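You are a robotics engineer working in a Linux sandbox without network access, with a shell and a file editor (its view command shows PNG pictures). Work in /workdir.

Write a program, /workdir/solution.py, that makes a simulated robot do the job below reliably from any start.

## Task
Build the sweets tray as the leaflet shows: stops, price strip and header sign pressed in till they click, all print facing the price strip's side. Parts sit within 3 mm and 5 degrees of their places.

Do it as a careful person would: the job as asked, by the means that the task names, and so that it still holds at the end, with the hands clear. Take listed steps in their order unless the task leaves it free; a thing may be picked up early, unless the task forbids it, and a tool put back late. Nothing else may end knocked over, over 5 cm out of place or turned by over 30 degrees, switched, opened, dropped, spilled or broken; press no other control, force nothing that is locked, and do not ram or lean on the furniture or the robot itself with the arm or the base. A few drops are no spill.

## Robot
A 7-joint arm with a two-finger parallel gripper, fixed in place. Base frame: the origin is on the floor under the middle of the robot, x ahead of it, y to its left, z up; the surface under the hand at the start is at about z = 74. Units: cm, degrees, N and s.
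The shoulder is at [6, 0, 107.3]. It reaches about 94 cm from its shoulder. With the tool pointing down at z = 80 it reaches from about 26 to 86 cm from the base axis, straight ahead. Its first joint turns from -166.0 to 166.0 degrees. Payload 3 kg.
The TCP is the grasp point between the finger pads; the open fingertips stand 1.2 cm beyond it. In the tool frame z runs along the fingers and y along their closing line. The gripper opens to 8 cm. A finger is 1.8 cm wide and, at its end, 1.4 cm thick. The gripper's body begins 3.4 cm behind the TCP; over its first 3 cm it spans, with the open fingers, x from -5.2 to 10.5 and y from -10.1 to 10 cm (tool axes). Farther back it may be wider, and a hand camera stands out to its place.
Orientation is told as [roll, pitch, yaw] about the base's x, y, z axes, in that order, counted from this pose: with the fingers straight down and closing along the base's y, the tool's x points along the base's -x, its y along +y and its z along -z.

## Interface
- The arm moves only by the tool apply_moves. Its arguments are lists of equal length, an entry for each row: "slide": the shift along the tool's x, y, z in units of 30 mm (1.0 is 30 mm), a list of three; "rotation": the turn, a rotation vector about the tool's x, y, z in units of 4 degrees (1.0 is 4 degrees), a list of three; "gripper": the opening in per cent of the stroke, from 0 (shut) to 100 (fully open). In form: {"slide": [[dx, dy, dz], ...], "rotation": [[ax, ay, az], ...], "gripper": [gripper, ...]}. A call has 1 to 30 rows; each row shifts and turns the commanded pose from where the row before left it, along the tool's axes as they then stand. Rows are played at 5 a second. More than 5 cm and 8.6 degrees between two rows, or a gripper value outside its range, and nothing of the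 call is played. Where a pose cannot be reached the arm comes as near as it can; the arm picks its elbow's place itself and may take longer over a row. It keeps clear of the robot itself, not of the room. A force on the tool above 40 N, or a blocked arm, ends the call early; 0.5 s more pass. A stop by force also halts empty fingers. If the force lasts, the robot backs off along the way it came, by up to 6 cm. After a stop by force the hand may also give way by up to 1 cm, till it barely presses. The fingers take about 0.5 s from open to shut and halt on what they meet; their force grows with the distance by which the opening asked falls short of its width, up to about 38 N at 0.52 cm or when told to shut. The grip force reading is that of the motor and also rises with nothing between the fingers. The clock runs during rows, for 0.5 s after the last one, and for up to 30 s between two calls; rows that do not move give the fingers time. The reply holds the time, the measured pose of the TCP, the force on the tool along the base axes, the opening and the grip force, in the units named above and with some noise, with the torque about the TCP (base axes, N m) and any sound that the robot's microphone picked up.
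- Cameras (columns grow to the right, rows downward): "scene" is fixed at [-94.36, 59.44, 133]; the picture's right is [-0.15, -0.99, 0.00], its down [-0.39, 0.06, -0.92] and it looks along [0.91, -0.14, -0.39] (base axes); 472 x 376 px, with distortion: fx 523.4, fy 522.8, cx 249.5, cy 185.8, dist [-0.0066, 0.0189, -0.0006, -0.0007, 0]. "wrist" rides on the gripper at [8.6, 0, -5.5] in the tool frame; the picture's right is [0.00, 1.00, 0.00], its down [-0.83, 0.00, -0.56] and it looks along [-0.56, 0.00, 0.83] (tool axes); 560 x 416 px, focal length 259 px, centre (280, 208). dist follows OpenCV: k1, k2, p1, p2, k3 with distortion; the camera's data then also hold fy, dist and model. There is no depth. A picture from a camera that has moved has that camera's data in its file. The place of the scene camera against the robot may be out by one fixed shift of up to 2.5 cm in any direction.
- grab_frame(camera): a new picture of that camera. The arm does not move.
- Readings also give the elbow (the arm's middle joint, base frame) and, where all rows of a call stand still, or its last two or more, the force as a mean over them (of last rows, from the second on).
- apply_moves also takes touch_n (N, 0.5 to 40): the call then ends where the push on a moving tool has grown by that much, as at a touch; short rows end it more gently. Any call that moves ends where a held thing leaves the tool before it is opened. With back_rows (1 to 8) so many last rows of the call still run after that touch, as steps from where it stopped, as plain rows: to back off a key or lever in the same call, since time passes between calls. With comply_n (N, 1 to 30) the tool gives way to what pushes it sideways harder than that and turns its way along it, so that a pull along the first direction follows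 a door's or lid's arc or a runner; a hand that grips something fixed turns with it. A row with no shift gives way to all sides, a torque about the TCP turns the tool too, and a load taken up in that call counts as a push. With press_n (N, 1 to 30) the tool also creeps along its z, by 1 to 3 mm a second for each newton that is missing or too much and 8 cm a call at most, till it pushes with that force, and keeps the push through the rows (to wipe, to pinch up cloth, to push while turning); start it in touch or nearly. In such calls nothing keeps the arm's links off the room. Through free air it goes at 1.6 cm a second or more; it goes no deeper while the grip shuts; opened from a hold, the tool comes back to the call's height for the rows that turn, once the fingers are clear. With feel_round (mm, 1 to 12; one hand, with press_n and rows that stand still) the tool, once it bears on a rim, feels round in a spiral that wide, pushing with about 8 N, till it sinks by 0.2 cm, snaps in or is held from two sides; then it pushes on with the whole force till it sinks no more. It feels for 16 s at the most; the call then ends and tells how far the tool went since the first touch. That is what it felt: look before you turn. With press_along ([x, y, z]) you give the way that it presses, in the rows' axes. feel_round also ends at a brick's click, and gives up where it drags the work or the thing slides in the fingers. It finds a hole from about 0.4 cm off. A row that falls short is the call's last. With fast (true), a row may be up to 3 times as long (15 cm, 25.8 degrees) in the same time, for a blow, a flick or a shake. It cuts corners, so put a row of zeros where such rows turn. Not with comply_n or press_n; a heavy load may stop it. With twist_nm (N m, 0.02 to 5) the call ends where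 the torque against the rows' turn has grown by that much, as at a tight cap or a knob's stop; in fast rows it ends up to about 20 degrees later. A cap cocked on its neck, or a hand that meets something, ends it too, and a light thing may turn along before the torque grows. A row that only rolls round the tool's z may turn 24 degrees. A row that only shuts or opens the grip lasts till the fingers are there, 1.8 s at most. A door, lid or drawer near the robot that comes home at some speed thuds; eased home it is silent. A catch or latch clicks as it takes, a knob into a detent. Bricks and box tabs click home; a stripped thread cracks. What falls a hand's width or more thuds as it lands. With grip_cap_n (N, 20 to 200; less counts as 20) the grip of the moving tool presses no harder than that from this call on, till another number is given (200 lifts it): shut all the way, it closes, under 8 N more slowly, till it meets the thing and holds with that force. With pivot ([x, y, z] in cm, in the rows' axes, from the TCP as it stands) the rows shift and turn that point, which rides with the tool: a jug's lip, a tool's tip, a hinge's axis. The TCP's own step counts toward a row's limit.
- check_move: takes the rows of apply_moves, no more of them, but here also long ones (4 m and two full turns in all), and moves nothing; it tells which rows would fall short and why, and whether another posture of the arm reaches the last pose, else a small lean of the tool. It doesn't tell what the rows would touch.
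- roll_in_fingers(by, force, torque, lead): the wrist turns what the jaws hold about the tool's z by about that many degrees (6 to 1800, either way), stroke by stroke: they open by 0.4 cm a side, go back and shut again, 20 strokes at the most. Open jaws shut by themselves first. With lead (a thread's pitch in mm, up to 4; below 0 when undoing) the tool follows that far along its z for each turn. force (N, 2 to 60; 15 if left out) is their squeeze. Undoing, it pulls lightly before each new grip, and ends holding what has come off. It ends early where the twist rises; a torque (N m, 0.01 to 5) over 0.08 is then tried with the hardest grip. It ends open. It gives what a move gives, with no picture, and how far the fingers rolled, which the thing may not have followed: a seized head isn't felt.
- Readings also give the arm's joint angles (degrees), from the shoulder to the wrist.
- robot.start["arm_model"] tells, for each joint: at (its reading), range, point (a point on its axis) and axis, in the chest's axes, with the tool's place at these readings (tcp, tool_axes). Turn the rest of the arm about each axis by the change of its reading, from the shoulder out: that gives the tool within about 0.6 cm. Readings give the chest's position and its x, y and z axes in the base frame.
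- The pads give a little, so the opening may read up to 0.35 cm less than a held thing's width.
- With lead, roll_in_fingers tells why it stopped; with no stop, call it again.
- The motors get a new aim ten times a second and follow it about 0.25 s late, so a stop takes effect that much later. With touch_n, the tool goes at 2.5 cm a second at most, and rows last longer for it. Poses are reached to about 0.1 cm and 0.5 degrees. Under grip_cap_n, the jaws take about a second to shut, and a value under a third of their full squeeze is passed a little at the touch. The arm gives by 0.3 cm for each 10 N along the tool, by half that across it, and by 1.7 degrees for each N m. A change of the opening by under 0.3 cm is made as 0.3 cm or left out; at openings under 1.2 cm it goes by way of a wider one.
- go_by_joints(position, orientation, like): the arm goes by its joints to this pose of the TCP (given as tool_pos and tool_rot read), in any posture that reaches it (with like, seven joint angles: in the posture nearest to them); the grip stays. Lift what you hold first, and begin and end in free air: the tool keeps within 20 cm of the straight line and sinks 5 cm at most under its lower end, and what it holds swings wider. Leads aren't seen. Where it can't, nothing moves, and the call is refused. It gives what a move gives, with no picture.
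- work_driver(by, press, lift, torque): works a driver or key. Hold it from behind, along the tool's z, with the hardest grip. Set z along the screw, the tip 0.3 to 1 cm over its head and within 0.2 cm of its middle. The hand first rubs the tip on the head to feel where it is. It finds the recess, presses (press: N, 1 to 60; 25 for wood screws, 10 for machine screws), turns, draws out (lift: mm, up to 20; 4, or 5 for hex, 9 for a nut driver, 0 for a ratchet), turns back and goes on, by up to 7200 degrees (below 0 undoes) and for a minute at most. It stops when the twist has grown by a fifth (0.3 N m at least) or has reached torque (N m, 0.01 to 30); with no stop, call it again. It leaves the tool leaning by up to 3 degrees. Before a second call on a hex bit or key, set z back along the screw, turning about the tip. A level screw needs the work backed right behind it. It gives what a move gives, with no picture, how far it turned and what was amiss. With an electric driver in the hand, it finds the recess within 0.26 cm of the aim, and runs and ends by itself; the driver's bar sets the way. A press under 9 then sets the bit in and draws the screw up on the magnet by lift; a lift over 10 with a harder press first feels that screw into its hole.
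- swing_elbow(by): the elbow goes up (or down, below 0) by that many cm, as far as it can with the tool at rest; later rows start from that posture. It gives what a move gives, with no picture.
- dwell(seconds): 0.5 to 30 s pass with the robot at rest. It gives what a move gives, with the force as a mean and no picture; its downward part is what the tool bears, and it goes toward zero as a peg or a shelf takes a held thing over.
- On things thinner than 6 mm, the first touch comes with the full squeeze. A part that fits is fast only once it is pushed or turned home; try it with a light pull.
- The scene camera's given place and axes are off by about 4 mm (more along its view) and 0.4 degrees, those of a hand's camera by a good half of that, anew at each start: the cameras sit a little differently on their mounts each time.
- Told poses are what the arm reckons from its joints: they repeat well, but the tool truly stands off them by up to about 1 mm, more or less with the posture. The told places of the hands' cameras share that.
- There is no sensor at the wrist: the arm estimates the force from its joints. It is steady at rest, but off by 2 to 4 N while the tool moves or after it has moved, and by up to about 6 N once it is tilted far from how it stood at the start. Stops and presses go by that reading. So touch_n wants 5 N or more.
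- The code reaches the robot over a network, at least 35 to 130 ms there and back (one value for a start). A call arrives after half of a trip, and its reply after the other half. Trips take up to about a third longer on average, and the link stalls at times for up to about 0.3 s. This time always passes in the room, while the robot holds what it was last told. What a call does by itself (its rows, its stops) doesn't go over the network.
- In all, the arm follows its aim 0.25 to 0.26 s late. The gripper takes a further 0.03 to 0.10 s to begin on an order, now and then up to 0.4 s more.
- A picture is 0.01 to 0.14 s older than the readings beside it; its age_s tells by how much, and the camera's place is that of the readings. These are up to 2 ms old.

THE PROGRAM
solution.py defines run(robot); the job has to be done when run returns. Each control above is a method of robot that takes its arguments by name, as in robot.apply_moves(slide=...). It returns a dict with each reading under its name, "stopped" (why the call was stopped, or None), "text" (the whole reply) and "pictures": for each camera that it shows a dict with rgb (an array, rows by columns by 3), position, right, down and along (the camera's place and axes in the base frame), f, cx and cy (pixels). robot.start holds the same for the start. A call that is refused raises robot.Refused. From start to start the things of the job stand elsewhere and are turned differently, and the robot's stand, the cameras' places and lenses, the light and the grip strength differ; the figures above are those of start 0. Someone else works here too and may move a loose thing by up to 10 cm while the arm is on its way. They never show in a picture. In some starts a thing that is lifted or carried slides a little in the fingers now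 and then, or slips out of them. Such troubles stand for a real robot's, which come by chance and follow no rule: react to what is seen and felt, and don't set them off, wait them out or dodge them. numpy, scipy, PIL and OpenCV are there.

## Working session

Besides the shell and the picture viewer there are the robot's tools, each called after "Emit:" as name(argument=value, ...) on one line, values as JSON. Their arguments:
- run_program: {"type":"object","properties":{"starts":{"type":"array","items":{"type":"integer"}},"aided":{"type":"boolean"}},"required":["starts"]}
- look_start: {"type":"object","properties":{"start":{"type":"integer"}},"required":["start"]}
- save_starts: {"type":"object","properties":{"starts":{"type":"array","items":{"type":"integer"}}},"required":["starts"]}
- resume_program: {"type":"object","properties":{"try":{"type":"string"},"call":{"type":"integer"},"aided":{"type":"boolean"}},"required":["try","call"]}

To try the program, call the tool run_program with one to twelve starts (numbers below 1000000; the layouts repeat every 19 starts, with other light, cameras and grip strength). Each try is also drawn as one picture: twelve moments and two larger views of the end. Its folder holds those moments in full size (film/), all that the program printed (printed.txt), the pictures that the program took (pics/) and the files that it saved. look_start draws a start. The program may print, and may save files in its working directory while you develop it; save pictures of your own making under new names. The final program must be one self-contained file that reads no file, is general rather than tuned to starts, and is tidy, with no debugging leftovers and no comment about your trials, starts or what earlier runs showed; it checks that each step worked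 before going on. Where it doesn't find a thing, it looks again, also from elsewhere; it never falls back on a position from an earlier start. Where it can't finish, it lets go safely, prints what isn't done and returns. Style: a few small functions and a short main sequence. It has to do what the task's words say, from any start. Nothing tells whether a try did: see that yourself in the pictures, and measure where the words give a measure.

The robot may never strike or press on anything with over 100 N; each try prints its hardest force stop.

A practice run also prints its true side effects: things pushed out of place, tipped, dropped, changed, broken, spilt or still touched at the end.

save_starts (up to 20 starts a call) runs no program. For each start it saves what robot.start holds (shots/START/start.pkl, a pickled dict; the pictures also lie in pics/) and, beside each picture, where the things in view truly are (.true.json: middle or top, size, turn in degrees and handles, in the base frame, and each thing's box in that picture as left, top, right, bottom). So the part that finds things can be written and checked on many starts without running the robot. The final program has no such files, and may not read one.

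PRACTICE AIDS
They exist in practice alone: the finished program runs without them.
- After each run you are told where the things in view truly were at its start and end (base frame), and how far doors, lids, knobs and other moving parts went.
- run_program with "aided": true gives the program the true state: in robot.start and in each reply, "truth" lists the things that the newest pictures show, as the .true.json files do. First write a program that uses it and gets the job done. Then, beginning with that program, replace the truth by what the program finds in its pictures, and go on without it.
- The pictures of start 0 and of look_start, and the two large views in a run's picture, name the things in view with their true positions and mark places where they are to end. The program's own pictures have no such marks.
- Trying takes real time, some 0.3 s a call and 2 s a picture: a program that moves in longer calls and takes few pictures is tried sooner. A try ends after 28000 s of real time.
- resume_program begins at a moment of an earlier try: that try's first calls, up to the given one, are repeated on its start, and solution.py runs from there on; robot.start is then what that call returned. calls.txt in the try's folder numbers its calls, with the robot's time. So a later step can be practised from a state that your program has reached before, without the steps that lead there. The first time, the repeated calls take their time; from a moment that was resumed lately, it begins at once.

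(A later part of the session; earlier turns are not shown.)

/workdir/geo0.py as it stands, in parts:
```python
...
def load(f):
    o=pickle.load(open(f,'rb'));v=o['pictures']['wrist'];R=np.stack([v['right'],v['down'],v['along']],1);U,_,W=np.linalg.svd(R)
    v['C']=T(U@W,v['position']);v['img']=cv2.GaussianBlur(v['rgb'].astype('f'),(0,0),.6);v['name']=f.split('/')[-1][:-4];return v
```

View /workdir/v/a.png

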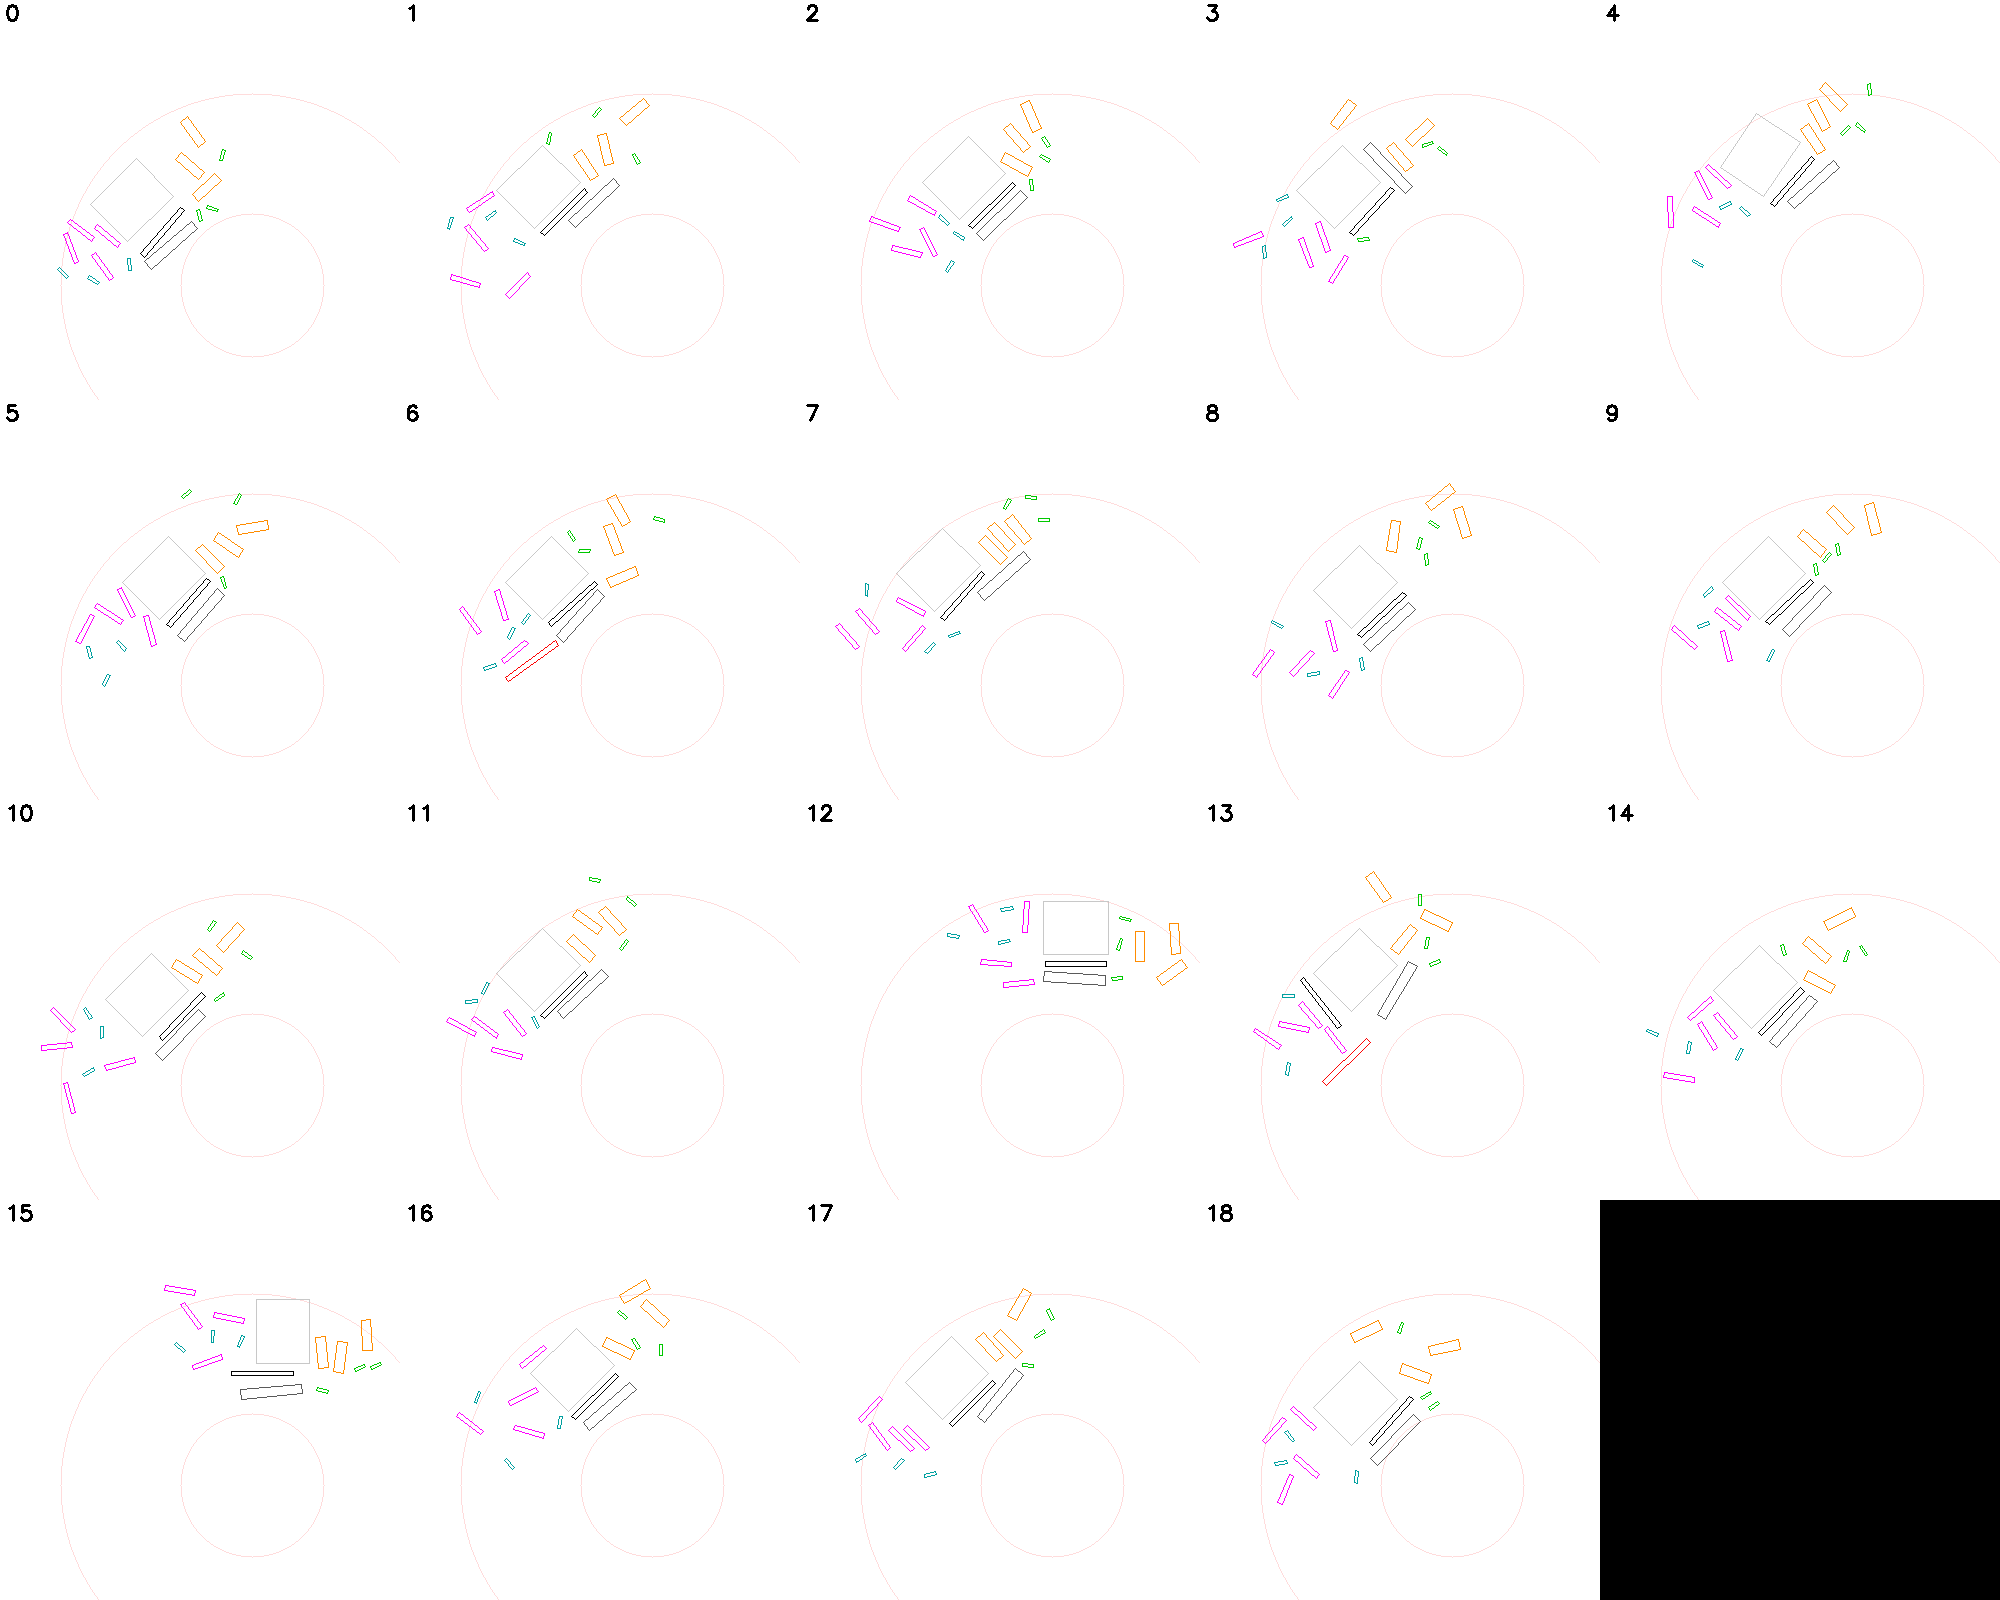

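View /workdir/runs/003_start18/all.png

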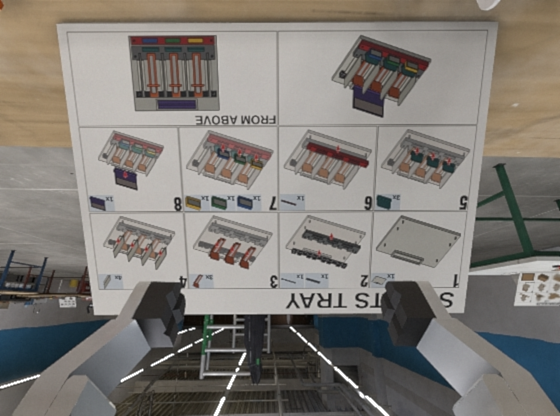

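```bash
mkdir -p /workdir/src && cd /workdir/src && cat > a_geom.py <<'E'
"""Builds the sweets tray: finds each part with the hand camera, plans a grip and sets it in.

Lengths are in cm and angles in degrees. A pose is a 4 x 4 matrix. A part's own frame has its
origin under its middle, z up and, once it is on the tray, -y towards the price strip.
"""
import itertools

import cv2
import numpy as np
from scipy.spatial import ConvexHull
from scipy.spatial.transform import Rotation

TABLE = 74.0
X, Y, Z = np.eye(3)


class Trouble(Exception):
    """A step did not work."""


# ---------------------------------------------------------------- poses and convex solids

def shift(*offset):
    pose = np.eye(4)
    pose[:3, 3] = np.hstack(offset)
    return pose


def turn(axis, degrees=1.0):
    pose = np.eye(4)
    pose[:3, :3] = Rotation.from_rotvec(np.multiply(axis, degrees), degrees=True).as_matrix()
    return pose


def inv(pose):
    return np.linalg.inv(pose)


def apply(pose, points):
    return points @ pose[:3, :3].T + pose[:3, 3]


def unit(vectors):
    return vectors / (np.linalg.norm(vectors, axis=-1, keepdims=True) + 1e-12)


def rotvec(poses):
    return Rotation.from_matrix(poses[..., :3, :3]).as_rotvec(degrees=True)


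def apart(a, b):
    """Distance and angle between two poses."""
    return np.linalg.norm(a[:3, 3] - b[:3, 3]), np.linalg.norm(rotvec(inv(a) @ b))


def box(xs, ys, zs):
    return np.array(list(itertools.product(xs, ys, zs)), float)


def block(width, depth, z0, z1, x=0.0, y=0.0):
    return box((x - width / 2, x + width / 2), (y - depth / 2, y + depth / 2), (z0, z1))


def foot(width, depth, z0, z1, chamfer=0.22):
    """A block whose lower edges are chamfered."""
    return np.r_[block(width, depth, z0 + chamfer, z1),
                 block(width - 2 * chamfer, depth - 2 * chamfer, z0, z0)[::2]]


def panel(width, thickness, z0, z1, radius):
    """An upright plate with rounded top corners."""
    arc = [(width / 2 - radius * (1 - np.cos(a)), z1 - radius * (1 - np.sin(a)))
           for a in np.radians([0, 30, 60, 90])]
    return np.array([[side * x, face * thickness / 2, z] for x, z in arc + [(width / 2, z0)]
                     for side in (-1, 1) for face in (-1, 1)])


def disc(radius, x, y, z, corners=10):
    angle = np.arange(corners) * 2 * np.pi / corners
    return np.c_[x + radius * np.cos(angle), y + radius * np.sin(angle), np.full(corners, z)]


def planes_of(corners):
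    planes = ConvexHull(corners).equations
    return planes[np.unique(planes.round(4) + 0.0, axis=0, return_index=True)[1]]


def outside(planes, points):
    """How far each point lies outside a convex solid (below zero: inside)."""
    return (points @ planes[:, :3].T + planes[:, 3]).max(-1)


def edges_of(corners, planes):
    """The edges of a convex solid, each with its ends and the normals of its two faces."""
    on = np.abs(corners @ planes[:, :3].T + planes[:, 3]) < 1e-5
    for i, j in itertools.combinations(range(len(planes)), 2):
        shared = corners[on[:, i] & on[:, j]]
        if len(shared) > 1:
            along = shared @ np.cross(planes[i, :3], planes[j, :3])
            yield shared[along.argmin()], shared[along.argmax()], planes[i, :3], planes[j, :3]


def spread(a, b, step):
    count = max(1, round(np.linalg.norm(b - a) / step))
    return a + (b - a) * ((np.arange(count) + 0.5) / count)[:, None]


def skin_of(corners, step):
    """Points all over a convex solid's faces, and their normals."""
    hull, random = ConvexHull(corners), np.random.default_rng(0)
    triangles = corners[hull.simplices]
    areas = np.linalg.norm(np.cross(*(triangles[:, 1:] - triangles[:, :1]).swapaxes(0, 1)), axis=1) / 2
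    count = int(areas.sum() / step ** 2) + 1
    which = np.searchsorted(areas.cumsum(), (np.arange(count) + 0.5) / count * areas.sum())
    weights = random.dirichlet([1, 1, 1], count)
    return np.einsum("nk,nkd->nd", weights, triangles[which]), hull.equations[which, :3]


class Shape:
    """A union of convex solids, with outlines (corners, normal) drawn on its faces."""

    def __init__(self, solids, outlines=(), step=0.35):
        self.solids, self.corners = solids, np.concatenate(solids)
        self.planes = [planes_of(solid) for solid in solids]
        self.low, self.high = self.corners.min(0), self.corners.max(0)
        self.middle, self.radius = (self.low + self.high) / 2, np.linalg.norm(self.high - self.low) / 2
        lines = [edge for solid, planes in zip(solids, self.planes) for edge in edges_of(solid, planes)]
        lines += [(a, b, normal, normal) for corners, normal in outlines
                  for a, b in zip(corners, np.roll(corners, 1, 0))]
        self.edges = self.bare_edges(np.array([(point, unit(b - a), m, n) for a, b, m, n in lines
                                               for point in spread(a, b, step)]))
        skin, normals = map(np.concatenate, zip(*[skin_of(solid, step * 1.3) for solid in solids]))
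        bare = self.distance(skin + 0.02 * normals) > 0
        self.skin, self.normals = skin[bare], normals[bare]
        self.cloud = np.r_[self.corners, self.edges[:, 0], self.skin[::3]]

    def bare_edges(self, edges):
        """Leaves out the edge samples along which two solids join flush."""
        point, _, m, n = edges.swapaxes(0, 1)
        cosine = (m * n).sum(1, keepdims=True)
        probes = (0.02 * m - 0.03 * (n - cosine * m), 0.02 * n - 0.03 * (m - cosine * n), 0.02 * (m + n))
        return edges[np.all([self.distance(point + probe) > 1e-6 for probe in probes], 0)]

    def distance(self, points):
        return np.min([outside(planes, points) for planes in self.planes], 0)

    def hides(self, eye, points):
        """Which of the points this shape hides from the eye, all in its own frame."""
        rays = points - eye
        reach = np.clip(rays @ (self.middle - eye) / (rays * rays).sum(1), 0, 1)
        near = np.linalg.norm(eye + rays * reach[:, None] - self.middle, axis=1) < self.radius
        hidden = np.zeros(len(points), bool)
        for planes in self.planes if near.any() else ():
            slope = planes[:, :3] @ rays[near].T + 1e-12
            cut = -(planes[:, :3] @ eye + planes[:, 3])[:, None] / slope
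            hidden[near] |= np.where(slope < 0, cut, 0).max(0) < np.where(slope > 0, cut, 1).min(0).clip(None, 1)
        return hidden


# ---------------------------------------------------------------- the parts

LANES, WALLS, DECK = (-7.0, 0.0, 7.0), (-10.5, -3.5, 3.5, 10.5), 1.78
PIN_X, STRIP_Y, WIDE_Y, NARROW_Y, LANE_Y, STOP_Y, HEADER_Y = 11.9, -9.6, -6.15, 5.9, 0.4, -7.15, 9.1


def toothed(ys, floor, top, gaps):
    """A length of rail with gaps (middle, width) cut across it."""
    xs = sorted([-12.8, 12.8] + [x + side * width / 2 for x, width in gaps for side in (-1, 1)])
    return [box((-12.8, 12.8), ys, (0, floor))] + [box(xs[i:i + 2], ys, (floor, top))
                                                   for i in range(0, len(xs), 2)]


def notched(y0, y1):
    return toothed((y0, y1), 0.72, 1.58, [(x, 2.5) for x in LANES] + [(x, 0.7) for x in WALLS])


def slotted(y0, y1, y, width, floor, top):
    walls = [box((-12.8, 12.8), ys, (0, top)) for ys in ((y0, y - 0.65), (y + 0.65, y1))]
    return walls + toothed((y - 0.65, y + 0.65), floor, top, [(x, width) for x in LANES])


def holes(y, top):
    return [(disc(0.35, x, y, z), normal) for x in (-PIN_X, PIN_X) for z, normal in ((top, Z), (0, -Z))]


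def label(width, y, z0, z1):
    return [(box((-width / 2, width / 2), [y], (z0, z1))[[0, 1, 3, 2]], -Y)]


def base_shape():
    socket = [block(13.0, 0.45, DECK, DECK + 1.2, 0, HEADER_Y + y) for y in (-1.475, 1.475)]
    socket += [block(0.45, 2.5, DECK, DECK + 1.2, x, HEADER_Y) for x in (-6.275, 6.275)]
    pins = [np.concatenate([disc(r, x, y, DECK + z, 8) for r, z in ((0.3, 0), (0.3, 1.0), (0.13, 1.3))])
            for x in (-PIN_X, PIN_X) for y in (STRIP_Y, WIDE_Y + 1.05, NARROW_Y)]
    return Shape([block(26.94, 21.94, 0.33, DECK - 0.02)] + socket + pins, step=0.5)


def pusher_shape():
    coil = np.concatenate([disc(0.9, 4.36, 2.7, x, 12)[:, [2, 0, 1]] for x in (-0.8, 0.8)])
    band = box((-0.62, 0.62), (-5.82, 2.7), [1.7])[[0, 1, 3, 2]]
    return Shape([foot(2.2, 8.9, 0, 0.87, 0.11), foot(2.4, 12.8, 0.87, 1.7, 0.15),
                  block(3.94, 0.52, 1.7, 5.76, 0, 3.0), coil], [(band, Z)])


def leaflet_shape():
    slab = apply(turn(X, -24), block(42, 0.5, 0, 31.5))
    return Shape([slab, block(42, 14, 0, 0.5, 0, 7)], step=1.0)


SHAPES = {
    "base": base_shape(),
    "wide rail": Shape(notched(0.05, 2.05) + slotted(-2.05, 0.05, -1.0, 5.1, 0.5, 1.58), holes(1.05, 1.58)),
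    "narrow rail": Shape(notched(-1.0, 1.0), holes(0, 1.58)),
    "pusher": pusher_shape(),
    "divider": Shape([foot(2.0, 8.9, 0, 0.8), foot(0.6, 12.8, 0.8, 1.8, 0.2),
                      panel(12.8, 0.3, 1.8, 6.18, 1.1)[:, [1, 0, 2]]]),
    "stop": Shape([foot(5.0, 1.2, 0, 1.4), panel(5.0, 0.33, 1.4, 4.6, 0.76)], step=0.25),
    "strip": Shape(slotted(-1.1, 1.1, 0, 4.7, 0.6, 1.78), holes(0, 1.78)),
    "tag": Shape([foot(4.6, 1.2, 0, 3.6)], label(4.14, -0.6, 0.95, 3.46), step=0.25),
    "header": Shape([foot(12, 2.4, 0, 1.4), block(11.95, 0.42, 1.4, 10.47)], label(11.25, -0.21, 5.85, 10.12)),
    "leaflet": leaflet_shape(),
}

E
cat > c_arm.py <<'E'

# ---------------------------------------------------------------- the arm

DOWN = np.diag([-1.0, 1.0, -1.0, 1.0])
SHOULDER = np.array([6.0, 0.0, 0.0])


def pose_from(place):
    """The tool's pose at (bearing, radius, height, lean, side lean, spin) round the shoulder."""
    bearing, radius, height, lean, side_lean, spin = place
    return (shift(SHOULDER) @ turn(Z, bearing) @ shift(radius, 0, height)
            @ turn([side_lean, -lean, 0]) @ turn(Z, spin) @ DOWN)


def place_from(poses):
    """The reverse of pose_from, with the spin in the range of the last joint."""
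    x, y, height = np.moveaxis(poses[..., :3, 3] - SHOULDER, -1, 0)
    bearing = np.arctan2(y, x)
    rest = Rotation.from_rotvec(-bearing[..., None] * Z) * Rotation.from_matrix((poses @ DOWN)[..., :3, :3])
    _, _, qz, qw = np.moveaxis(rest.as_quat(), -1, 0)
    spin = (np.degrees(2 * np.arctan2(qz, qw)) + 135) % 360 - 135
    swing = (rest * Rotation.from_rotvec(-spin[..., None] * Z, degrees=True)).as_rotvec(degrees=True)
    return np.stack([np.degrees(bearing), np.hypot(x, y), height, -swing[..., 1], swing[..., 0], spin], -1)


def line(a, b, step=1.0):
    """Poses along the straight way from a to b, without a."""
    distance, angle = apart(a, b)
    count = int(max(distance, angle / 2) / step) + 1
    return [shift((b - a)[:3, 3] * k / count) @ a @ turn(rotvec(inv(a) @ b), k / count)
            for k in range(1, count + 1)]


def sweep(a, b):
    """Poses along the way round the shoulder from a to b, without a."""
    start, end = place_from(a), place_from(b)
    change = np.abs(end - start)
    count = int(max(change[0] * 1.5 + change[1] + change[2], change[[0, 3, 4, 5]].sum() / 2) / 1.5) + 1
    return [pose_from(start + (end - start) * k / count) for k in range(1, count + 1)]


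class Joints:
    """The arm's kinematics, for many poses at once."""

    def __init__(self, start):
        model, chest = start["arm_model"], np.array(start["chest position"])
        self.zero, self.points = np.array(model["at"]), np.array(model["point"]) + chest
        self.axes, (self.low, self.high) = unit(np.array(model["axis"])), np.array(model["range"]).T
        self.tool = shift(model["tcp"] + chest)
        self.tool[:3, :3] = Rotation.from_matrix(np.array(model["tool_axes"]).T).as_matrix()

    def forward(self, angles):
        """The tool's poses, and a point on each joint's axis and its direction."""
        chain, points, axes = np.tile(np.eye(4), (len(angles), 1, 1)), [], []
        for point, axis, change in zip(self.points, self.axes, (angles - self.zero).T):
            points.append(chain[:, :3, :3] @ point + chain[:, :3, 3])
            axes.append(chain[:, :3, :3] @ axis)
            link = np.tile(np.eye(4), (len(angles), 1, 1))
            link[:, :3, :3] = Rotation.from_rotvec(change[:, None] * axis, degrees=True).as_matrix()
            link[:, :3, 3] = point - link[:, :3, :3] @ point
            chain = chain @ link
        return chain @ self.tool, np.stack(points, 1), np.stack(axes, 1)

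    def solve(self, poses):
        """Joint angles with the elbow up, and whether they reach the poses."""
        bearing, radius, _, _, _, spin = place_from(poses).T
        angles = np.tile([0.0, 20.0, 0.0, 110.0, 0.0, 45.0, 0.0], (len(poses), 1))
        angles[:, 0], angles[:, 3], angles[:, 6] = bearing, 190 - 1.6 * radius, -spin
        weights = np.array([1, 1, 0.3, 1, 1, 1, 1])
        for _ in range(16):
            tool, points, axes = self.forward(angles)
            error = np.c_[(poses - tool)[:, :3, 3] / 30, np.radians(rotvec(poses @ inv(tool)))]
            jacobian = np.concatenate([np.cross(axes, tool[:, None, :3, 3] - points) / 30, axes], 2) * weights[:, None]
            gram = jacobian.swapaxes(1, 2) @ jacobian + 1e-3 * np.eye(6)
            step = np.degrees(jacobian @ np.linalg.solve(gram, error[..., None]))[..., 0] * weights
            angles += step / np.maximum(1, np.abs(step).max(1, keepdims=True) / 25)
        return angles, np.abs(error).max(1) < 2e-3

    def slack(self, poses):
        """By how many degrees each pose stays clear of the joints' limits and of a flat wrist or elbow."""
        angles, reached = self.solve(np.array(poses))
        low = np.maximum(self.low + 3, [-999, -999, -999, 30, -120, 8, -999])
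        high = np.minimum(self.high - 3, [999, 999, 999, 999, 120, 999, 999])
        return np.where(reached, np.minimum(angles - low, high - angles).min(1), -99)


class Arm:
    """Plays tool poses as rows and keeps the newest readings."""

    def __init__(self, robot):
        self.robot, self.reading, self.opening = robot, robot.start, 8.0
        self.joints = Joints(robot.start)

    @property
    def pose(self):
        pose = shift(self.reading["tool_pos"])
        pose[:3, :3] = Rotation.from_euler("xyz", self.reading["tool_rot"], degrees=True).as_matrix()
        return pose @ DOWN

    def play(self, poses, **options):
        """Runs through the poses, a row for each. Tells why it stopped early, if it did."""
        steps = [inv(a) @ b for a, b in zip([self.pose] + poses, poses)]
        for first in range(0, len(steps), 30):
            rows = steps[first:first + 30]
            self.reading = self.robot.apply_moves(
                slide=[(row[:3, 3] / 3).tolist() for row in rows],
                rotation=[(rotvec(row) / 4).tolist() for row in rows],
                gripper=[float(np.clip(self.opening / 8 * 100, 0, 100))] * len(rows), **options)
            if self.reading["stopped"]:
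                return self.reading["stopped"]
        return None

    def follow(self, poses, pace=4.0, **options):
        """Follows a close-set way at up to pace cm a row, with a soft start and end."""
        poses = [self.pose] + poses
        gaps = [apart(a, b) for a, b in zip(poses, poses[1:])]
        run = np.cumsum([0] + [max(distance / pace, angle / 7.5) + 1e-6 for distance, angle in gaps])
        speeds = np.minimum(1, 0.4 * np.arange(1, int(run[-1] + 3) + 1))
        marks = np.cumsum(np.minimum(speeds, speeds[::-1]))
        rows = []
        for index in np.interp(marks * run[-1] / marks[-1], run, np.arange(len(run))):
            k = min(int(index), len(poses) - 2)
            a, b, part = poses[k], poses[k + 1], index - k
            rows.append(shift((b - a)[:3, 3] * part) @ a @ turn(rotvec(inv(a) @ b), part))
        return self.play(rows + rows[-1:] * 2, **options)

    def grip(self, opening):
        self.opening = opening
        self.play([self.pose] * 3)
        return self.reading["width"]

E
cat > ../dev_survey.py <<'E'

import pickle,time
def run(robot):
    arm=Arm(robot); out=[]
    def snap(name):
        o=robot.grab_frame(camera='wrist'); o['reading']=arm.reading; o['name']=name; o['pose']=arm.pose; out.append(o)
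    p=place_from(arm.pose)
    bs=[85,60,35,10,-15,-40]
    if p[0]<22: bs=bs[::-1]
    t=time.time()
    up=shift(0,0,max(0,110-p[2]))@arm.pose
    arm.follow(line(arm.pose,up))
    for r,z,B in((36,112,bs),(58,110,bs[::-1])):
        for b in B:
            g=pose_from([b,r,z,0,0,0]); s=arm.follow(sweep(arm.pose,g)); snap(f'{r}_{b}')
            if s or apart(arm.pose,g)[0]>.1: print(b,r,s,np.round(apart(arm.pose,g),2))
    base=[t for o in out for t in o['truth'] if t['name']=='display tray base'][0]
    b,r=place_from(shift(base['centre'])@DOWN)[:2]
    for spin in(-80,0,80,170):
        g=pose_from([b,r-4,96,0,0,spin]); s=arm.follow(sweep(arm.pose,g)); snap(f'base_{spin}')
        if s or apart(arm.pose,g)[0]>.1: print(spin,s,np.round(apart(arm.pose,g),2))
    pickle.dump((robot.start,out),open('survey.pkl','wb'))
    print('done',time.time()-t,arm.reading['t'])
E
cd .. && cat src/a_geom.py src/c_arm.py dev_survey.py > solution.py && python - <<'E'
import time;t=time.time()
from solution import *
print(time.time()-t,{k:(len(s.edges),len(s.skin),len(s.cloud)) for k,s in SHAPES.items()})
import pickle
for k in range(19):
    s=pickle.load(open(f'shots/{k}/start.pkl','rb'))
    class R: start=s
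    a=Arm(R);print(k,place_from(a.pose).round(),s['joint angles'],s['chest position'])
P=np.array([pose_from([b,r,z,l,sl,sp]) for b,r,z,l,sl,sp in [[30,36,112,0,0,0],[30,58,110,0,0,0],[30,79,76,0,0,170],[30,86,76,25,0,0],[30,50,77,0,62,90],[30,50,77,0,-50,-90]]])
print(place_from(P).round(1));t=time.time();print(a.joints.solve(P)[0].round(),a.joints.slack(P));t=time.time();a.joints.slack(np.tile(P,(300,1,1)));print(time.time()-t)
E
```

```text
0.4678947925567627 {'base': (776, 3365, 2082), 'wide rail': (651, 1806, 1381), 'narrow rail': (508, 959, 900), 'pusher': (574, 753, 881), 'divider': (506, 960, 870), 'stop': (268, 577, 493), 'strip': (478, 1238, 947), 'tag': (250, 485, 424), 'header': (518, 1535, 1050), 'leaflet': (438, 2288, 1217)}
0 [ 92.  49. 102.  -0.   0. -92.] [63.6, -7.4, 28.2, 133.9, 4.6, 52.9, 89.0] [0.02, 0.02, 107.29]
1 [ 1. 47. 99. -0.  0. -1.] [1.0, -7.5, 0.4, 139.9, 0.1, 47.5, 1.4] [0.01, -0.02, 107.29]
2 [ 85.  52. 103.   0.   0. -85.] [83.8, -2.1, 1.6, 128.2, 0.2, 53.7, 85.3] [0.01, -0.01, 107.3]
3 [ 21.  35. 106.  -0.   0. -21.] [25.9, -34.0, -4.4, 153.7, -2.7, 60.3, 23.7] [-0.01, 0.01, 107.3]
4 [ 71.  51. 109.   0.  -0. -71.] [70.2, -7.4, 1.2, 124.4, 0.1, 63.0, 71.3] [-0.0, 0.03, 107.3]
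5 [ 49.  44. 108.  -0.   0. -49.] [48.9, -18.3, 0.1, 137.0, 0.0, 61.2, 48.9] [-0.0, 0.0, 107.29]
6 [ 43.  51.  99.  -0.   0. -43.] [42.8, 0.1, 0.7, 131.0, 0.0, 49.0, 43.5] [0.01, 0.02, 107.3]
7 [ 66.  49. 101.  -0.   0. -66.] [64.4, -5.7, 1.8, 135.2, 0.2, 50.4, 65.9] [0.01, 0.0, 107.3]
8 [ 26.  46. 105.  -0.   0. -26.] [25.8, -12.9, 0.3, 137.0, 0.1, 55.9, 26.0] [0.01, 0.01, 107.3]
9 [ 43.  44. 101.   0.  -0. -43.] [41.8, -13.5, 1.0, 144.2, 0.3, 49.2, 42.6] [0.01, -0.0, 107.29]
10 [ 99.  48. 105.   0.   0. -99.] [52.4, -15.9, 44.2, 133.6, 13.0, 58.5, 88.6] [-0.02, -0.01, 107.29]
11 [ 85.  53. 102.   0.   0. -85.] [85.5, 0.3, -0.1, 126.2, 0.1, 53.4, 85.2] [0.01, 0.01, 107.31]
12 [ 31.  40. 105.   0.  -0. -31.] [30.7, -24.4, 0.2, 146.6, 0.1, 57.7, 31.0] [0.0, 0.0, 107.3]
13 [ -7.  34. 101.  -0.   0.   7.] [-6.4, -32.9, -0.8, 159.3, -0.5, 53.5, -6.8] [0.0, -0.0, 107.31]
14 [ 51.  52. 105.   0.   0. -52.] [51.2, -3.6, 0.2, 125.4, 0.1, 58.0, 51.4] [0.01, 0.01, 107.3]
15 [  6.  34. 104.  -0.   0.  -6.] [8.0, -36.2, -2.4, 158.0, -1.6, 58.2, 7.1] [-0.01, 0.0, 107.31]
16 [ -3.  43. 106.  -0.   0.   3.] [-0.9, -20.4, -1.7, 142.2, -0.7, 58.2, -2.1] [0.0, 0.02, 107.31]
17 [ -8.  35. 108.   0.   0.   8.] [-7.0, -37.0, -1.1, 152.7, -0.7, 64.3, -7.5] [-0.01, -0.0, 107.29]
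18 [ 52.  49. 107.  -0.   0. -52.] [51.9, -9.6, 0.3, 129.5, 0.0, 60.1, 52.1] [0.01, 0.01, 107.28]
[[ 30.  36. 112.  -0.   0.   0.]
 [ 30.  58. 110.  -0.   0.   0.]
 [ 30.  79.  76.  -0.   0. 170.]
 [ 30.  86.  76.  25.   0.   0.]
 [ 30.  50.  77.  -0.  62.  90.]
 [ 30.  50.  77.   0. -50. -90.]]
[[  30.  -36.   -0.  145.    0.   71.   -0.]
 [  30.    4.   -0.  109.    0.   67.   -0.]
 [  30.   74.    0.   46.    0.   61. -170.]
 [  30.   79.   -0.   44.    0.   32.   -0.]
 [   9.   40.    3.  118.   62.   69. -157.]
 [  47.   35.   -3.  123.  -59.   57.  153.]] [ 25.75217699  58.93303912  15.60218289  13.97113576  49.38245975
 -36.83692366]
0.10147571563720703
```

Emit:
run_program(starts=[0,3,7,8,11,13,15], aided=true)

```text
start 0: the program ran to its end; ended at 49 s after 33 calls; force stops 0; side effects: none; picture: runs/007_start0/film.png
truly, at the start (base frame, cm): display tray base middle [41.5, 49.9, 75.5], turned 135.0 degrees; narrow notched rail middle [28.2, 37.3, 74.8], turned -41.0 degrees; wide notched rail middle [22.8, 33.6, 74.8], turned 131.0 degrees; lane divider middle [26.6, 60.2, 77.1], turned -39.0 degrees; lane divider middle [29.0, 71.4, 77.1], turned -38.0 degrees; lane divider middle [14.0, 62.2, 77.1], turned 126.0 degrees; lane divider middle [21.7, 75.4, 77.1], turned 111.0 degrees; spring pusher middle [46.7, 18.9, 76.9], turned -137.0 degrees; price tag middle [60.3, 12.3, 75.8], turned -18.0 degrees; spring pusher middle [55.8, 25.9, 76.9], turned 139.0 degrees; price tag middle [38.1, 16.5, 75.8], turned 70.0 degrees; spring pusher middle [70.1, 24.6, 76.9], turned -54.0 degrees; price tag middle [35.2, 22.0, 75.8], turned -164.0 degrees; front stop middle [11.3, 78.8, 74.5], turned -134.0 degrees; front stop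 middle [14.9, 51.0, 74.5], turned -176.0 degrees; front stop middle [8.3, 66.1, 74.5], turned 57.0 degrees
truly, at the end (base frame, cm): display tray base middle [41.5, 49.9, 75.5], turned 135.0 degrees; narrow notched rail middle [28.2, 37.3, 74.8], turned -41.0 degrees; wide notched rail middle [22.8, 33.6, 74.8], turned 131.0 degrees; lane divider middle [26.6, 60.2, 77.1], turned -39.0 degrees; lane divider middle [29.0, 71.4, 77.1], turned -38.0 degrees; lane divider middle [14.0, 62.2, 77.1], turned 126.0 degrees; lane divider middle [21.7, 75.4, 77.1], turned 111.0 degrees; spring pusher middle [46.7, 18.9, 76.9], turned -137.0 degrees; price tag middle [60.3, 12.3, 75.8], turned -18.0 degrees; spring pusher middle [55.8, 25.9, 76.9], turned 139.0 degrees; price tag middle [38.1, 16.5, 75.8], turned 70.0 degrees; spring pusher middle [70.1, 24.6, 76.9], turned -54.0 degrees; price tag middle [35.2, 22.0, 75.8], turned -164.0 degrees; front stop middle [11.3, 78.8, 74.5], turned -134.0 degrees; front stop middle [14.9, 51.0, 74.5], turned -176.0 degrees; front stop middle [8.3, 66.1, 74.5], turned 57.0 degrees
85 36 None [0.11 0.17]
-40 58 None [0.11 0.44]
10 58 None [0.13 0.33]
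35 58 None [0.16 0.33]
60 58 None [0.15 0.3 ]
done 47.85618615150452 48.8

start 3: the program ran to its end; ended at 50 s after 33 calls; force stops 0; side effects: none; picture: runs/007_start3/film.png
truly, at the start (base frame, cm): display tray base middle [47.2, 47.3, 75.5], turned -45.0 degrees; narrow notched rail middle [36.9, 33.3, 74.8], turned -42.0 degrees; wide notched rail middle [55.1, 26.7, 74.8], turned 44.0 degrees; lane divider middle [25.1, 84.9, 77.1], turned 22.0 degrees; lane divider middle [26.2, 53.8, 77.1], turned -71.0 degrees; lane divider middle [19.7, 60.7, 77.1], turned -70.0 degrees; lane divider middle [12.7, 47.2, 77.1], turned -121.0 degrees; spring pusher middle [77.4, 45.3, 76.9], turned -128.0 degrees; price tag middle [62.0, 3.9, 75.8], turned -129.0 degrees; spring pusher middle [59.6, 21.7, 76.9], turned -51.0 degrees; price tag middle [64.9, 10.1, 75.8], turned 108.0 degrees; spring pusher middle [69.7, 13.4, 76.9], turned 44.0 degrees; price tag middle [25.1, 36.9, 75.8], turned -85.0 degrees; front stop middle [20.0, 78.1, 74.5], turned 4.0 degrees; front stop middle [42.4, 70.5, 74.5], turned 114.0 degrees; front stop middle [32.7, 68.5, 74.5], turned 133.0 degrees
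truly, at the end (base frame, cm): display tray base middle [47.2, 47.3, 75.5], turned -45.0 degrees; narrow notched rail middle [36.9, 33.3, 74.8], turned -42.0 degrees; wide notched rail middle [55.1, 26.7, 74.8], turned 44.0 degrees; lane divider middle [25.1, 84.9, 77.1], turned 22.0 degrees; lane divider middle [26.2, 53.8, 77.1], turned -71.0 degrees; lane divider middle [19.7, 60.7, 77.1], turned -70.0 degrees; lane divider middle [12.7, 47.2, 77.1], turned -121.0 degrees; spring pusher middle [77.4, 45.3, 76.9], turned -128.0 degrees; price tag middle [62.0, 3.9, 75.8], turned -129.0 degrees; spring pusher middle [59.6, 21.7, 76.9], turned -51.0 degrees; price tag middle [64.9, 10.1, 75.8], turned 108.0 degrees; spring pusher middle [69.7, 13.4, 76.9], turned 44.0 degrees; price tag middle [25.1, 36.9, 75.8], turned -85.0 degrees; front stop middle [20.0, 78.1, 74.5], turned 4.0 degrees; front stop middle [42.4, 70.5, 74.5], turned 114.0 degrees; front stop middle [32.7, 68.5, 74.5], turned 133.0 degrees
10 36 None [0.12 0.1 ]
35 36 None [0.11 0.37]
10 58 None [0.12 0.22]
-40 58 None [0.13 0.46]
-80 None [0.11 0.21]
done 44.195268630981445 50.0

start 7: the program ran to its end; ended at 40 s after 33 calls; force stops 0; side effects: none; picture: runs/007_start7/film.png
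truly, at the start (base frame, cm): display tray base middle [54.3, 47.3, 75.5], turned -45.0 degrees; narrow notched rail middle [43.4, 37.1, 74.8], turned -41.0 degrees; wide notched rail middle [51.7, 20.0, 74.8], turned -48.0 degrees; lane divider middle [38.8, 58.7, 77.1], turned -28.0 degrees; lane divider middle [25.6, 57.5, 77.1], turned -131.0 degrees; lane divider middle [32.7, 76.8, 77.1], turned -49.0 degrees; lane divider middle [26.4, 85.3, 77.1], turned 131.0 degrees; spring pusher middle [62.5, 24.6, 76.9], turned -44.0 degrees; price tag middle [75.1, 3.2, 75.8], turned 89.0 degrees; spring pusher middle [68.1, 20.9, 76.9], turned -47.0 degrees; price tag middle [84.3, 8.7, 75.8], turned 87.0 degrees; spring pusher middle [70.9, 14.0, 76.9], turned -50.0 degrees; price tag middle [81.6, 18.6, 75.8], turned 150.0 degrees; front stop middle [27.3, 40.6, 74.5], turned 110.0 degrees; front stop middle [21.7, 50.8, 76.3], turned 137.0 degrees; front stop middle [45.8, 77.1, 74.5], turned 176.0 degrees
truly, at the end (base frame, cm): display tray base middle [54.3, 47.3, 75.5], turned -45.0 degrees; narrow notched rail middle [43.4, 37.1, 74.8], turned -41.0 degrees; wide notched rail middle [51.7, 20.0, 74.8], turned -48.0 degrees; lane divider middle [38.8, 58.7, 77.1], turned -28.0 degrees; lane divider middle [25.6, 57.5, 77.1], turned -131.0 degrees; lane divider middle [32.7, 76.8, 77.1], turned -49.0 degrees; lane divider middle [26.4, 85.3, 77.1], turned 131.0 degrees; spring pusher middle [62.5, 24.6, 76.9], turned -44.0 degrees; price tag middle [75.1, 3.2, 75.8], turned 89.0 degrees; spring pusher middle [68.1, 20.9, 76.9], turned -47.0 degrees; price tag middle [84.3, 8.7, 75.8], turned 87.0 degrees; spring pusher middle [70.9, 14.0, 76.9], turned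 -50.0 degrees; price tag middle [81.6, 18.6, 75.8], turned 150.0 degrees; front stop middle [27.3, 40.6, 74.5], turned 110.0 degrees; front stop middle [21.7, 50.8, 76.3], turned 137.0 degrees; front stop middle [45.8, 77.1, 74.5], turned 176.0 degrees
60 36 None [0.11 0.37]
35 36 None [0.13 0.32]
10 58 None [0.2  0.33]
35 58 None [0.18 0.36]
60 58 None [1.23 1.1 ]
85 58 None [26.09 26.1 ]
-80 None [20.33 88.7 ]
0 None [18.92  7.92]
80 None [16.69 64.01]
170 None [0.11 0.1 ]
done 42.89715933799744 39.8

start 8: the program ran to its end; ended at 51 s after 33 calls; force stops 0; side effects: none; picture: runs/007_start8/film.png
truly, at the start (base frame, cm): display tray base middle [47.2, 40.2, 75.5], turned -45.0 degrees; narrow notched rail middle [35.4, 29.2, 74.8], turned -47.0 degrees; wide notched rail middle [30.5, 26.1, 74.8], turned -47.0 degrees; lane divider middle [26.8, 50.1, 77.1], turned -76.0 degrees; lane divider middle [6.6, 47.2, 77.1], turned 56.0 degrees; lane divider middle [15.3, 78.4, 77.1], turned 54.0 degrees; lane divider middle [15.3, 62.5, 77.1], turned 47.0 degrees; spring pusher middle [84.5, 4.9, 76.9], turned 39.0 degrees; price tag middle [58.6, 10.6, 75.8], turned -174.0 degrees; spring pusher middle [68.3, 24.3, 76.9], turned 81.0 degrees; price tag middle [65.2, 13.5, 75.8], turned 163.0 degrees; spring pusher middle [73.9, -4.4, 76.9], turned 107.0 degrees; price tag middle [73.1, 7.5, 75.8], turned 54.0 degrees; front stop middle [10.8, 57.7, 74.5], turned -83.0 degrees; front stop middle [31.4, 72.8, 74.5], turned 59.0 degrees; front stop middle [15.0, 37.4, 74.5], turned 10.0 degrees
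truly, at the end (base frame, cm): display tray base middle [47.2, 40.2, 75.5], turned -45.0 degrees; narrow notched rail middle [35.4, 29.2, 74.8], turned -47.0 degrees; wide notched rail middle [30.5, 26.1, 74.8], turned -47.0 degrees; lane divider middle [26.8, 50.1, 77.1], turned -76.0 degrees; lane divider middle [6.6, 47.2, 77.1], turned 56.0 degrees; lane divider middle [15.3, 78.4, 77.1], turned 54.0 degrees; lane divider middle [15.3, 62.5, 77.1], turned 47.0 degrees; spring pusher middle [84.5, 4.9, 76.9], turned 39.0 degrees; price tag middle [58.6, 10.6, 75.8], turned -174.0 degrees; spring pusher middle [68.3, 24.3, 76.9], turned 81.0 degrees; price tag middle [65.2, 13.5, 75.8], turned 163.0 degrees; spring pusher middle [73.9, -4.4, 76.9], turned 107.0 degrees; price tag middle [73.1, 7.5, 75.8], turned 54.0 degrees; front stop middle [10.8, 57.7, 74.5], turned -83.0 degrees; front stop middle [31.4, 72.8, 74.5], turned 59.0 degrees; front stop middle [15.0, 37.4, 74.5], turned 10.0 degrees
10 36 None [0.1 0.2]
-40 58 None [0.1 0.1]
-15 58 None [0.11 0.14]
10 58 None [0.13 0.17]
60 58 None [0.13 0.44]
85 58 None [0.13 0.33]
-80 None [0.12 0.24]
done 48.7689311504364 50.5

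start 11: the program ran to its end; ended at 38 s after 33 calls; force stops 0; side effects: none; picture: runs/007_start11/film.png
truly, at the start (base frame, cm): display tray base middle [54.3, 47.3, 75.5], turned -45.0 degrees; narrow notched rail middle [43.7, 36.6, 74.8], turned -45.0 degrees; wide notched rail middle [44.3, 28.8, 74.8], turned -47.0 degrees; lane divider middle [32.0, 57.1, 77.1], turned -51.0 degrees; lane divider middle [19.5, 60.4, 77.1], turned -14.0 degrees; lane divider middle [30.3, 69.5, 77.1], turned -37.0 degrees; lane divider middle [30.4, 79.3, 77.1], turned 152.0 degrees; spring pusher middle [63.1, 29.5, 76.9], turned -43.0 degrees; price tag middle [64.6, 11.6, 75.8], turned -42.0 degrees; spring pusher middle [74.2, 26.9, 76.9], turned 144.0 degrees; price tag middle [91.6, 23.8, 75.8], turned -103.0 degrees; spring pusher middle [74.5, 16.5, 76.9], turned -48.0 degrees; price tag middle [82.6, 8.7, 75.8], turned 48.0 degrees; front stop middle [46.4, 69.5, 74.5], turned 154.0 degrees; front stop middle [40.9, 75.3, 74.5], turned 95.0 degrees; front stop middle [32.4, 48.5, 74.5], turned -153.0 degrees
truly, at the end (base frame, cm): display tray base middle [54.3, 47.3, 75.5], turned -45.0 degrees; narrow notched rail middle [43.7, 36.6, 74.8], turned -45.0 degrees; wide notched rail middle [44.3, 28.8, 74.8], turned -47.0 degrees; lane divider middle [32.0, 57.1, 77.1], turned -51.0 degrees; lane divider middle [19.5, 60.4, 77.1], turned -14.0 degrees; lane divider middle [30.3, 69.5, 77.1], turned -37.0 degrees; lane divider middle [30.4, 79.3, 77.1], turned 152.0 degrees; spring pusher middle [63.1, 29.5, 76.9], turned -43.0 degrees; price tag middle [64.6, 11.6, 75.8], turned -42.0 degrees; spring pusher middle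 [74.2, 26.9, 76.9], turned 144.0 degrees; price tag middle [91.6, 23.8, 75.8], turned -103.0 degrees; spring pusher middle [74.5, 16.5, 76.9], turned -48.0 degrees; price tag middle [82.6, 8.7, 75.8], turned 48.0 degrees; front stop middle [46.4, 69.5, 74.5], turned 154.0 degrees; front stop middle [40.9, 75.3, 74.5], turned 95.0 degrees; front stop middle [32.4, 48.5, 74.5], turned -153.0 degrees
-40 58 None [0.12 0.1 ]
-15 58 None [0.12 0.24]
10 58 None [0.15 0.5 ]
60 58 None [0.24 0.73]
85 58 None [25.23 25.41]
-80 None [20.93 89.51]
0 None [19.52  8.8 ]
80 None [17.95 66.11]
170 None [ 14.85 129.41]
done 41.342642068862915 37.7

start 13: the program ran to its end; ended at 50 s after 33 calls; force stops 0; side effects: none; picture: runs/007_start13/film.png
truly, at the start (base frame, cm): display tray base middle [54.3, 40.2, 75.5], turned -45.0 degrees; narrow notched rail middle [40.4, 54.6, 74.8], turned -142.0 degrees; wide notched rail middle [45.7, 22.8, 74.8], turned -31.0 degrees; lane divider middle [24.9, 48.6, 77.1], turned 128.0 degrees; lane divider middle [35.3, 58.9, 77.1], turned -50.0 degrees; lane divider middle [30.3, 65.7, 77.1], turned -11.0 degrees; lane divider middle [25.5, 77.0, 77.1], turned 145.0 degrees; spring pusher middle [88.6, 30.6, 76.9], turned 124.0 degrees; price tag middle [57.1, 7.1, 75.8], turned -67.0 degrees; spring pusher middle [74.7, 6.3, 76.9], turned 155.0 degrees; price tag middle [83.4, 13.3, 75.8], turned -178.0 degrees; spring pusher middle [66.9, 19.9, 76.9], turned -130.0 degrees; price tag middle [65.4, 10.4, 75.8], turned 168.0 degrees; front stop middle [12.9, 68.3, 74.5], turned 171.0 degrees; front stop middle [43.2, 68.2, 74.5], turned -90.0 degrees; price strip middle [15.8, 43.9, 74.9], turned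 -46.0 degrees
truly, at the end (base frame, cm): display tray base middle [54.3, 40.2, 75.5], turned -45.0 degrees; narrow notched rail middle [40.4, 54.6, 74.8], turned -142.0 degrees; wide notched rail middle [45.7, 22.8, 74.8], turned -31.0 degrees; lane divider middle [24.9, 48.6, 77.1], turned 128.0 degrees; lane divider middle [35.3, 58.9, 77.1], turned -50.0 degrees; lane divider middle [30.3, 65.7, 77.1], turned -11.0 degrees; lane divider middle [25.5, 77.0, 77.1], turned 145.0 degrees; spring pusher middle [88.6, 30.6, 76.9], turned 124.0 degrees; price tag middle [57.1, 7.1, 75.8], turned -67.0 degrees; spring pusher middle [74.7, 6.3, 76.9], turned 155.0 degrees; price tag middle [83.4, 13.3, 75.8], turned -178.0 degrees; spring pusher middle [66.9, 19.9, 76.9], turned -130.0 degrees; price tag middle [65.4, 10.4, 75.8], turned 168.0 degrees; front stop middle [12.9, 68.3, 74.5], turned 171.0 degrees; front stop middle [19.5, 60.8, 74.5], turned 61.0 degrees; front stop middle [43.2, 68.2, 74.5], turned -90.0 degrees
-15 36 None [0.18 0.41]
35 58 None [0.16 0.5 ]
-15 58 None [0.11 0.22]
-40 58 None [0.13 0.28]
-80 None [0.3 0.4]
done 44.952879428863525 49.5

start 15: the program ran to its end; ended at 47 s after 33 calls; force stops 0; side effects: none; picture: runs/007_start15/film.png
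truly, at the start (base frame, cm): display tray base middle [70.2, -12.9, 75.5], turned 180.0 degrees; narrow notched rail middle [52.7, -4.3, 74.8], turned -90.0 degrees; wide notched rail middle [45.1, -8.2, 74.8], turned -85.0 degrees; lane divider middle [75.8, 9.4, 77.1], turned -12.0 degrees; lane divider middle [57.4, 18.5, 77.1], turned 20.0 degrees; lane divider middle [87.3, 29.9, 77.1], turned 170.0 degrees; lane divider middle [76.7, 25.1, 77.1], turned 126.0 degrees; spring pusher middle [61.4, -29.1, 76.9], turned 96.0 degrees; price tag middle [56.0, -51.6, 75.8], turned 114.0 degrees; spring pusher middle [59.5, -36.9, 76.9], turned 82.0 degrees; price tag middle [45.7, -29.3, 75.8], turned -105.0 degrees; spring pusher middle [68.6, -47.8, 76.9], turned 93.0 degrees; price tag middle [55.1, -45.1, 75.8], turned 115.0 degrees; front stop middle [68.0, 16.3, 74.5], turned 176.0 degrees; front stop middle [63.7, 30.1, 74.5], turned -132.0 degrees; front stop middle [66.1, 4.7, 74.5], turned 157.0 degrees
truly, at the end (base frame, cm): display tray base middle [70.2, -12.9, 75.5], turned 180.0 degrees; narrow notched rail middle [52.7, -4.3, 74.8], turned -90.0 degrees; wide notched rail middle [45.1, -8.2, 74.8], turned -85.0 degrees; lane divider middle [75.8, 9.4, 77.1], turned -12.0 degrees; lane divider middle [57.4, 18.5, 77.1], turned 20.0 degrees; lane divider middle [87.3, 29.9, 77.1], turned 170.0 degrees; lane divider middle [76.7, 25.1, 77.1], turned 126.0 degrees; spring pusher middle [61.4, -29.1, 76.9], turned 96.0 degrees; price tag middle [56.0, -51.6, 75.8], turned 114.0 degrees; spring pusher middle [59.5, -36.9, 76.9], turned 82.0 degrees; price tag middle [45.7, -29.3, 75.8], turned -105.0 degrees; spring pusher middle [68.6, -47.8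, 76.9], turned 93.0 degrees; price tag middle [55.1, -45.1, 75.8], turned 115.0 degrees; front stop middle [68.0, 16.3, 74.5], turned 176.0 degrees; front stop middle [63.7, 30.1, 74.5], turned -132.0 degrees; front stop middle [66.1, 4.7, 74.5], turned 157.0 degrees
60 58 None [0.14 0.17]
10 58 None [0.16 0.51]
-15 58 None [0.16 0.57]
-40 58 None [0.19 0.37]
-80 None [0.11 0.04]
done 41.63396620750427 47.0
```

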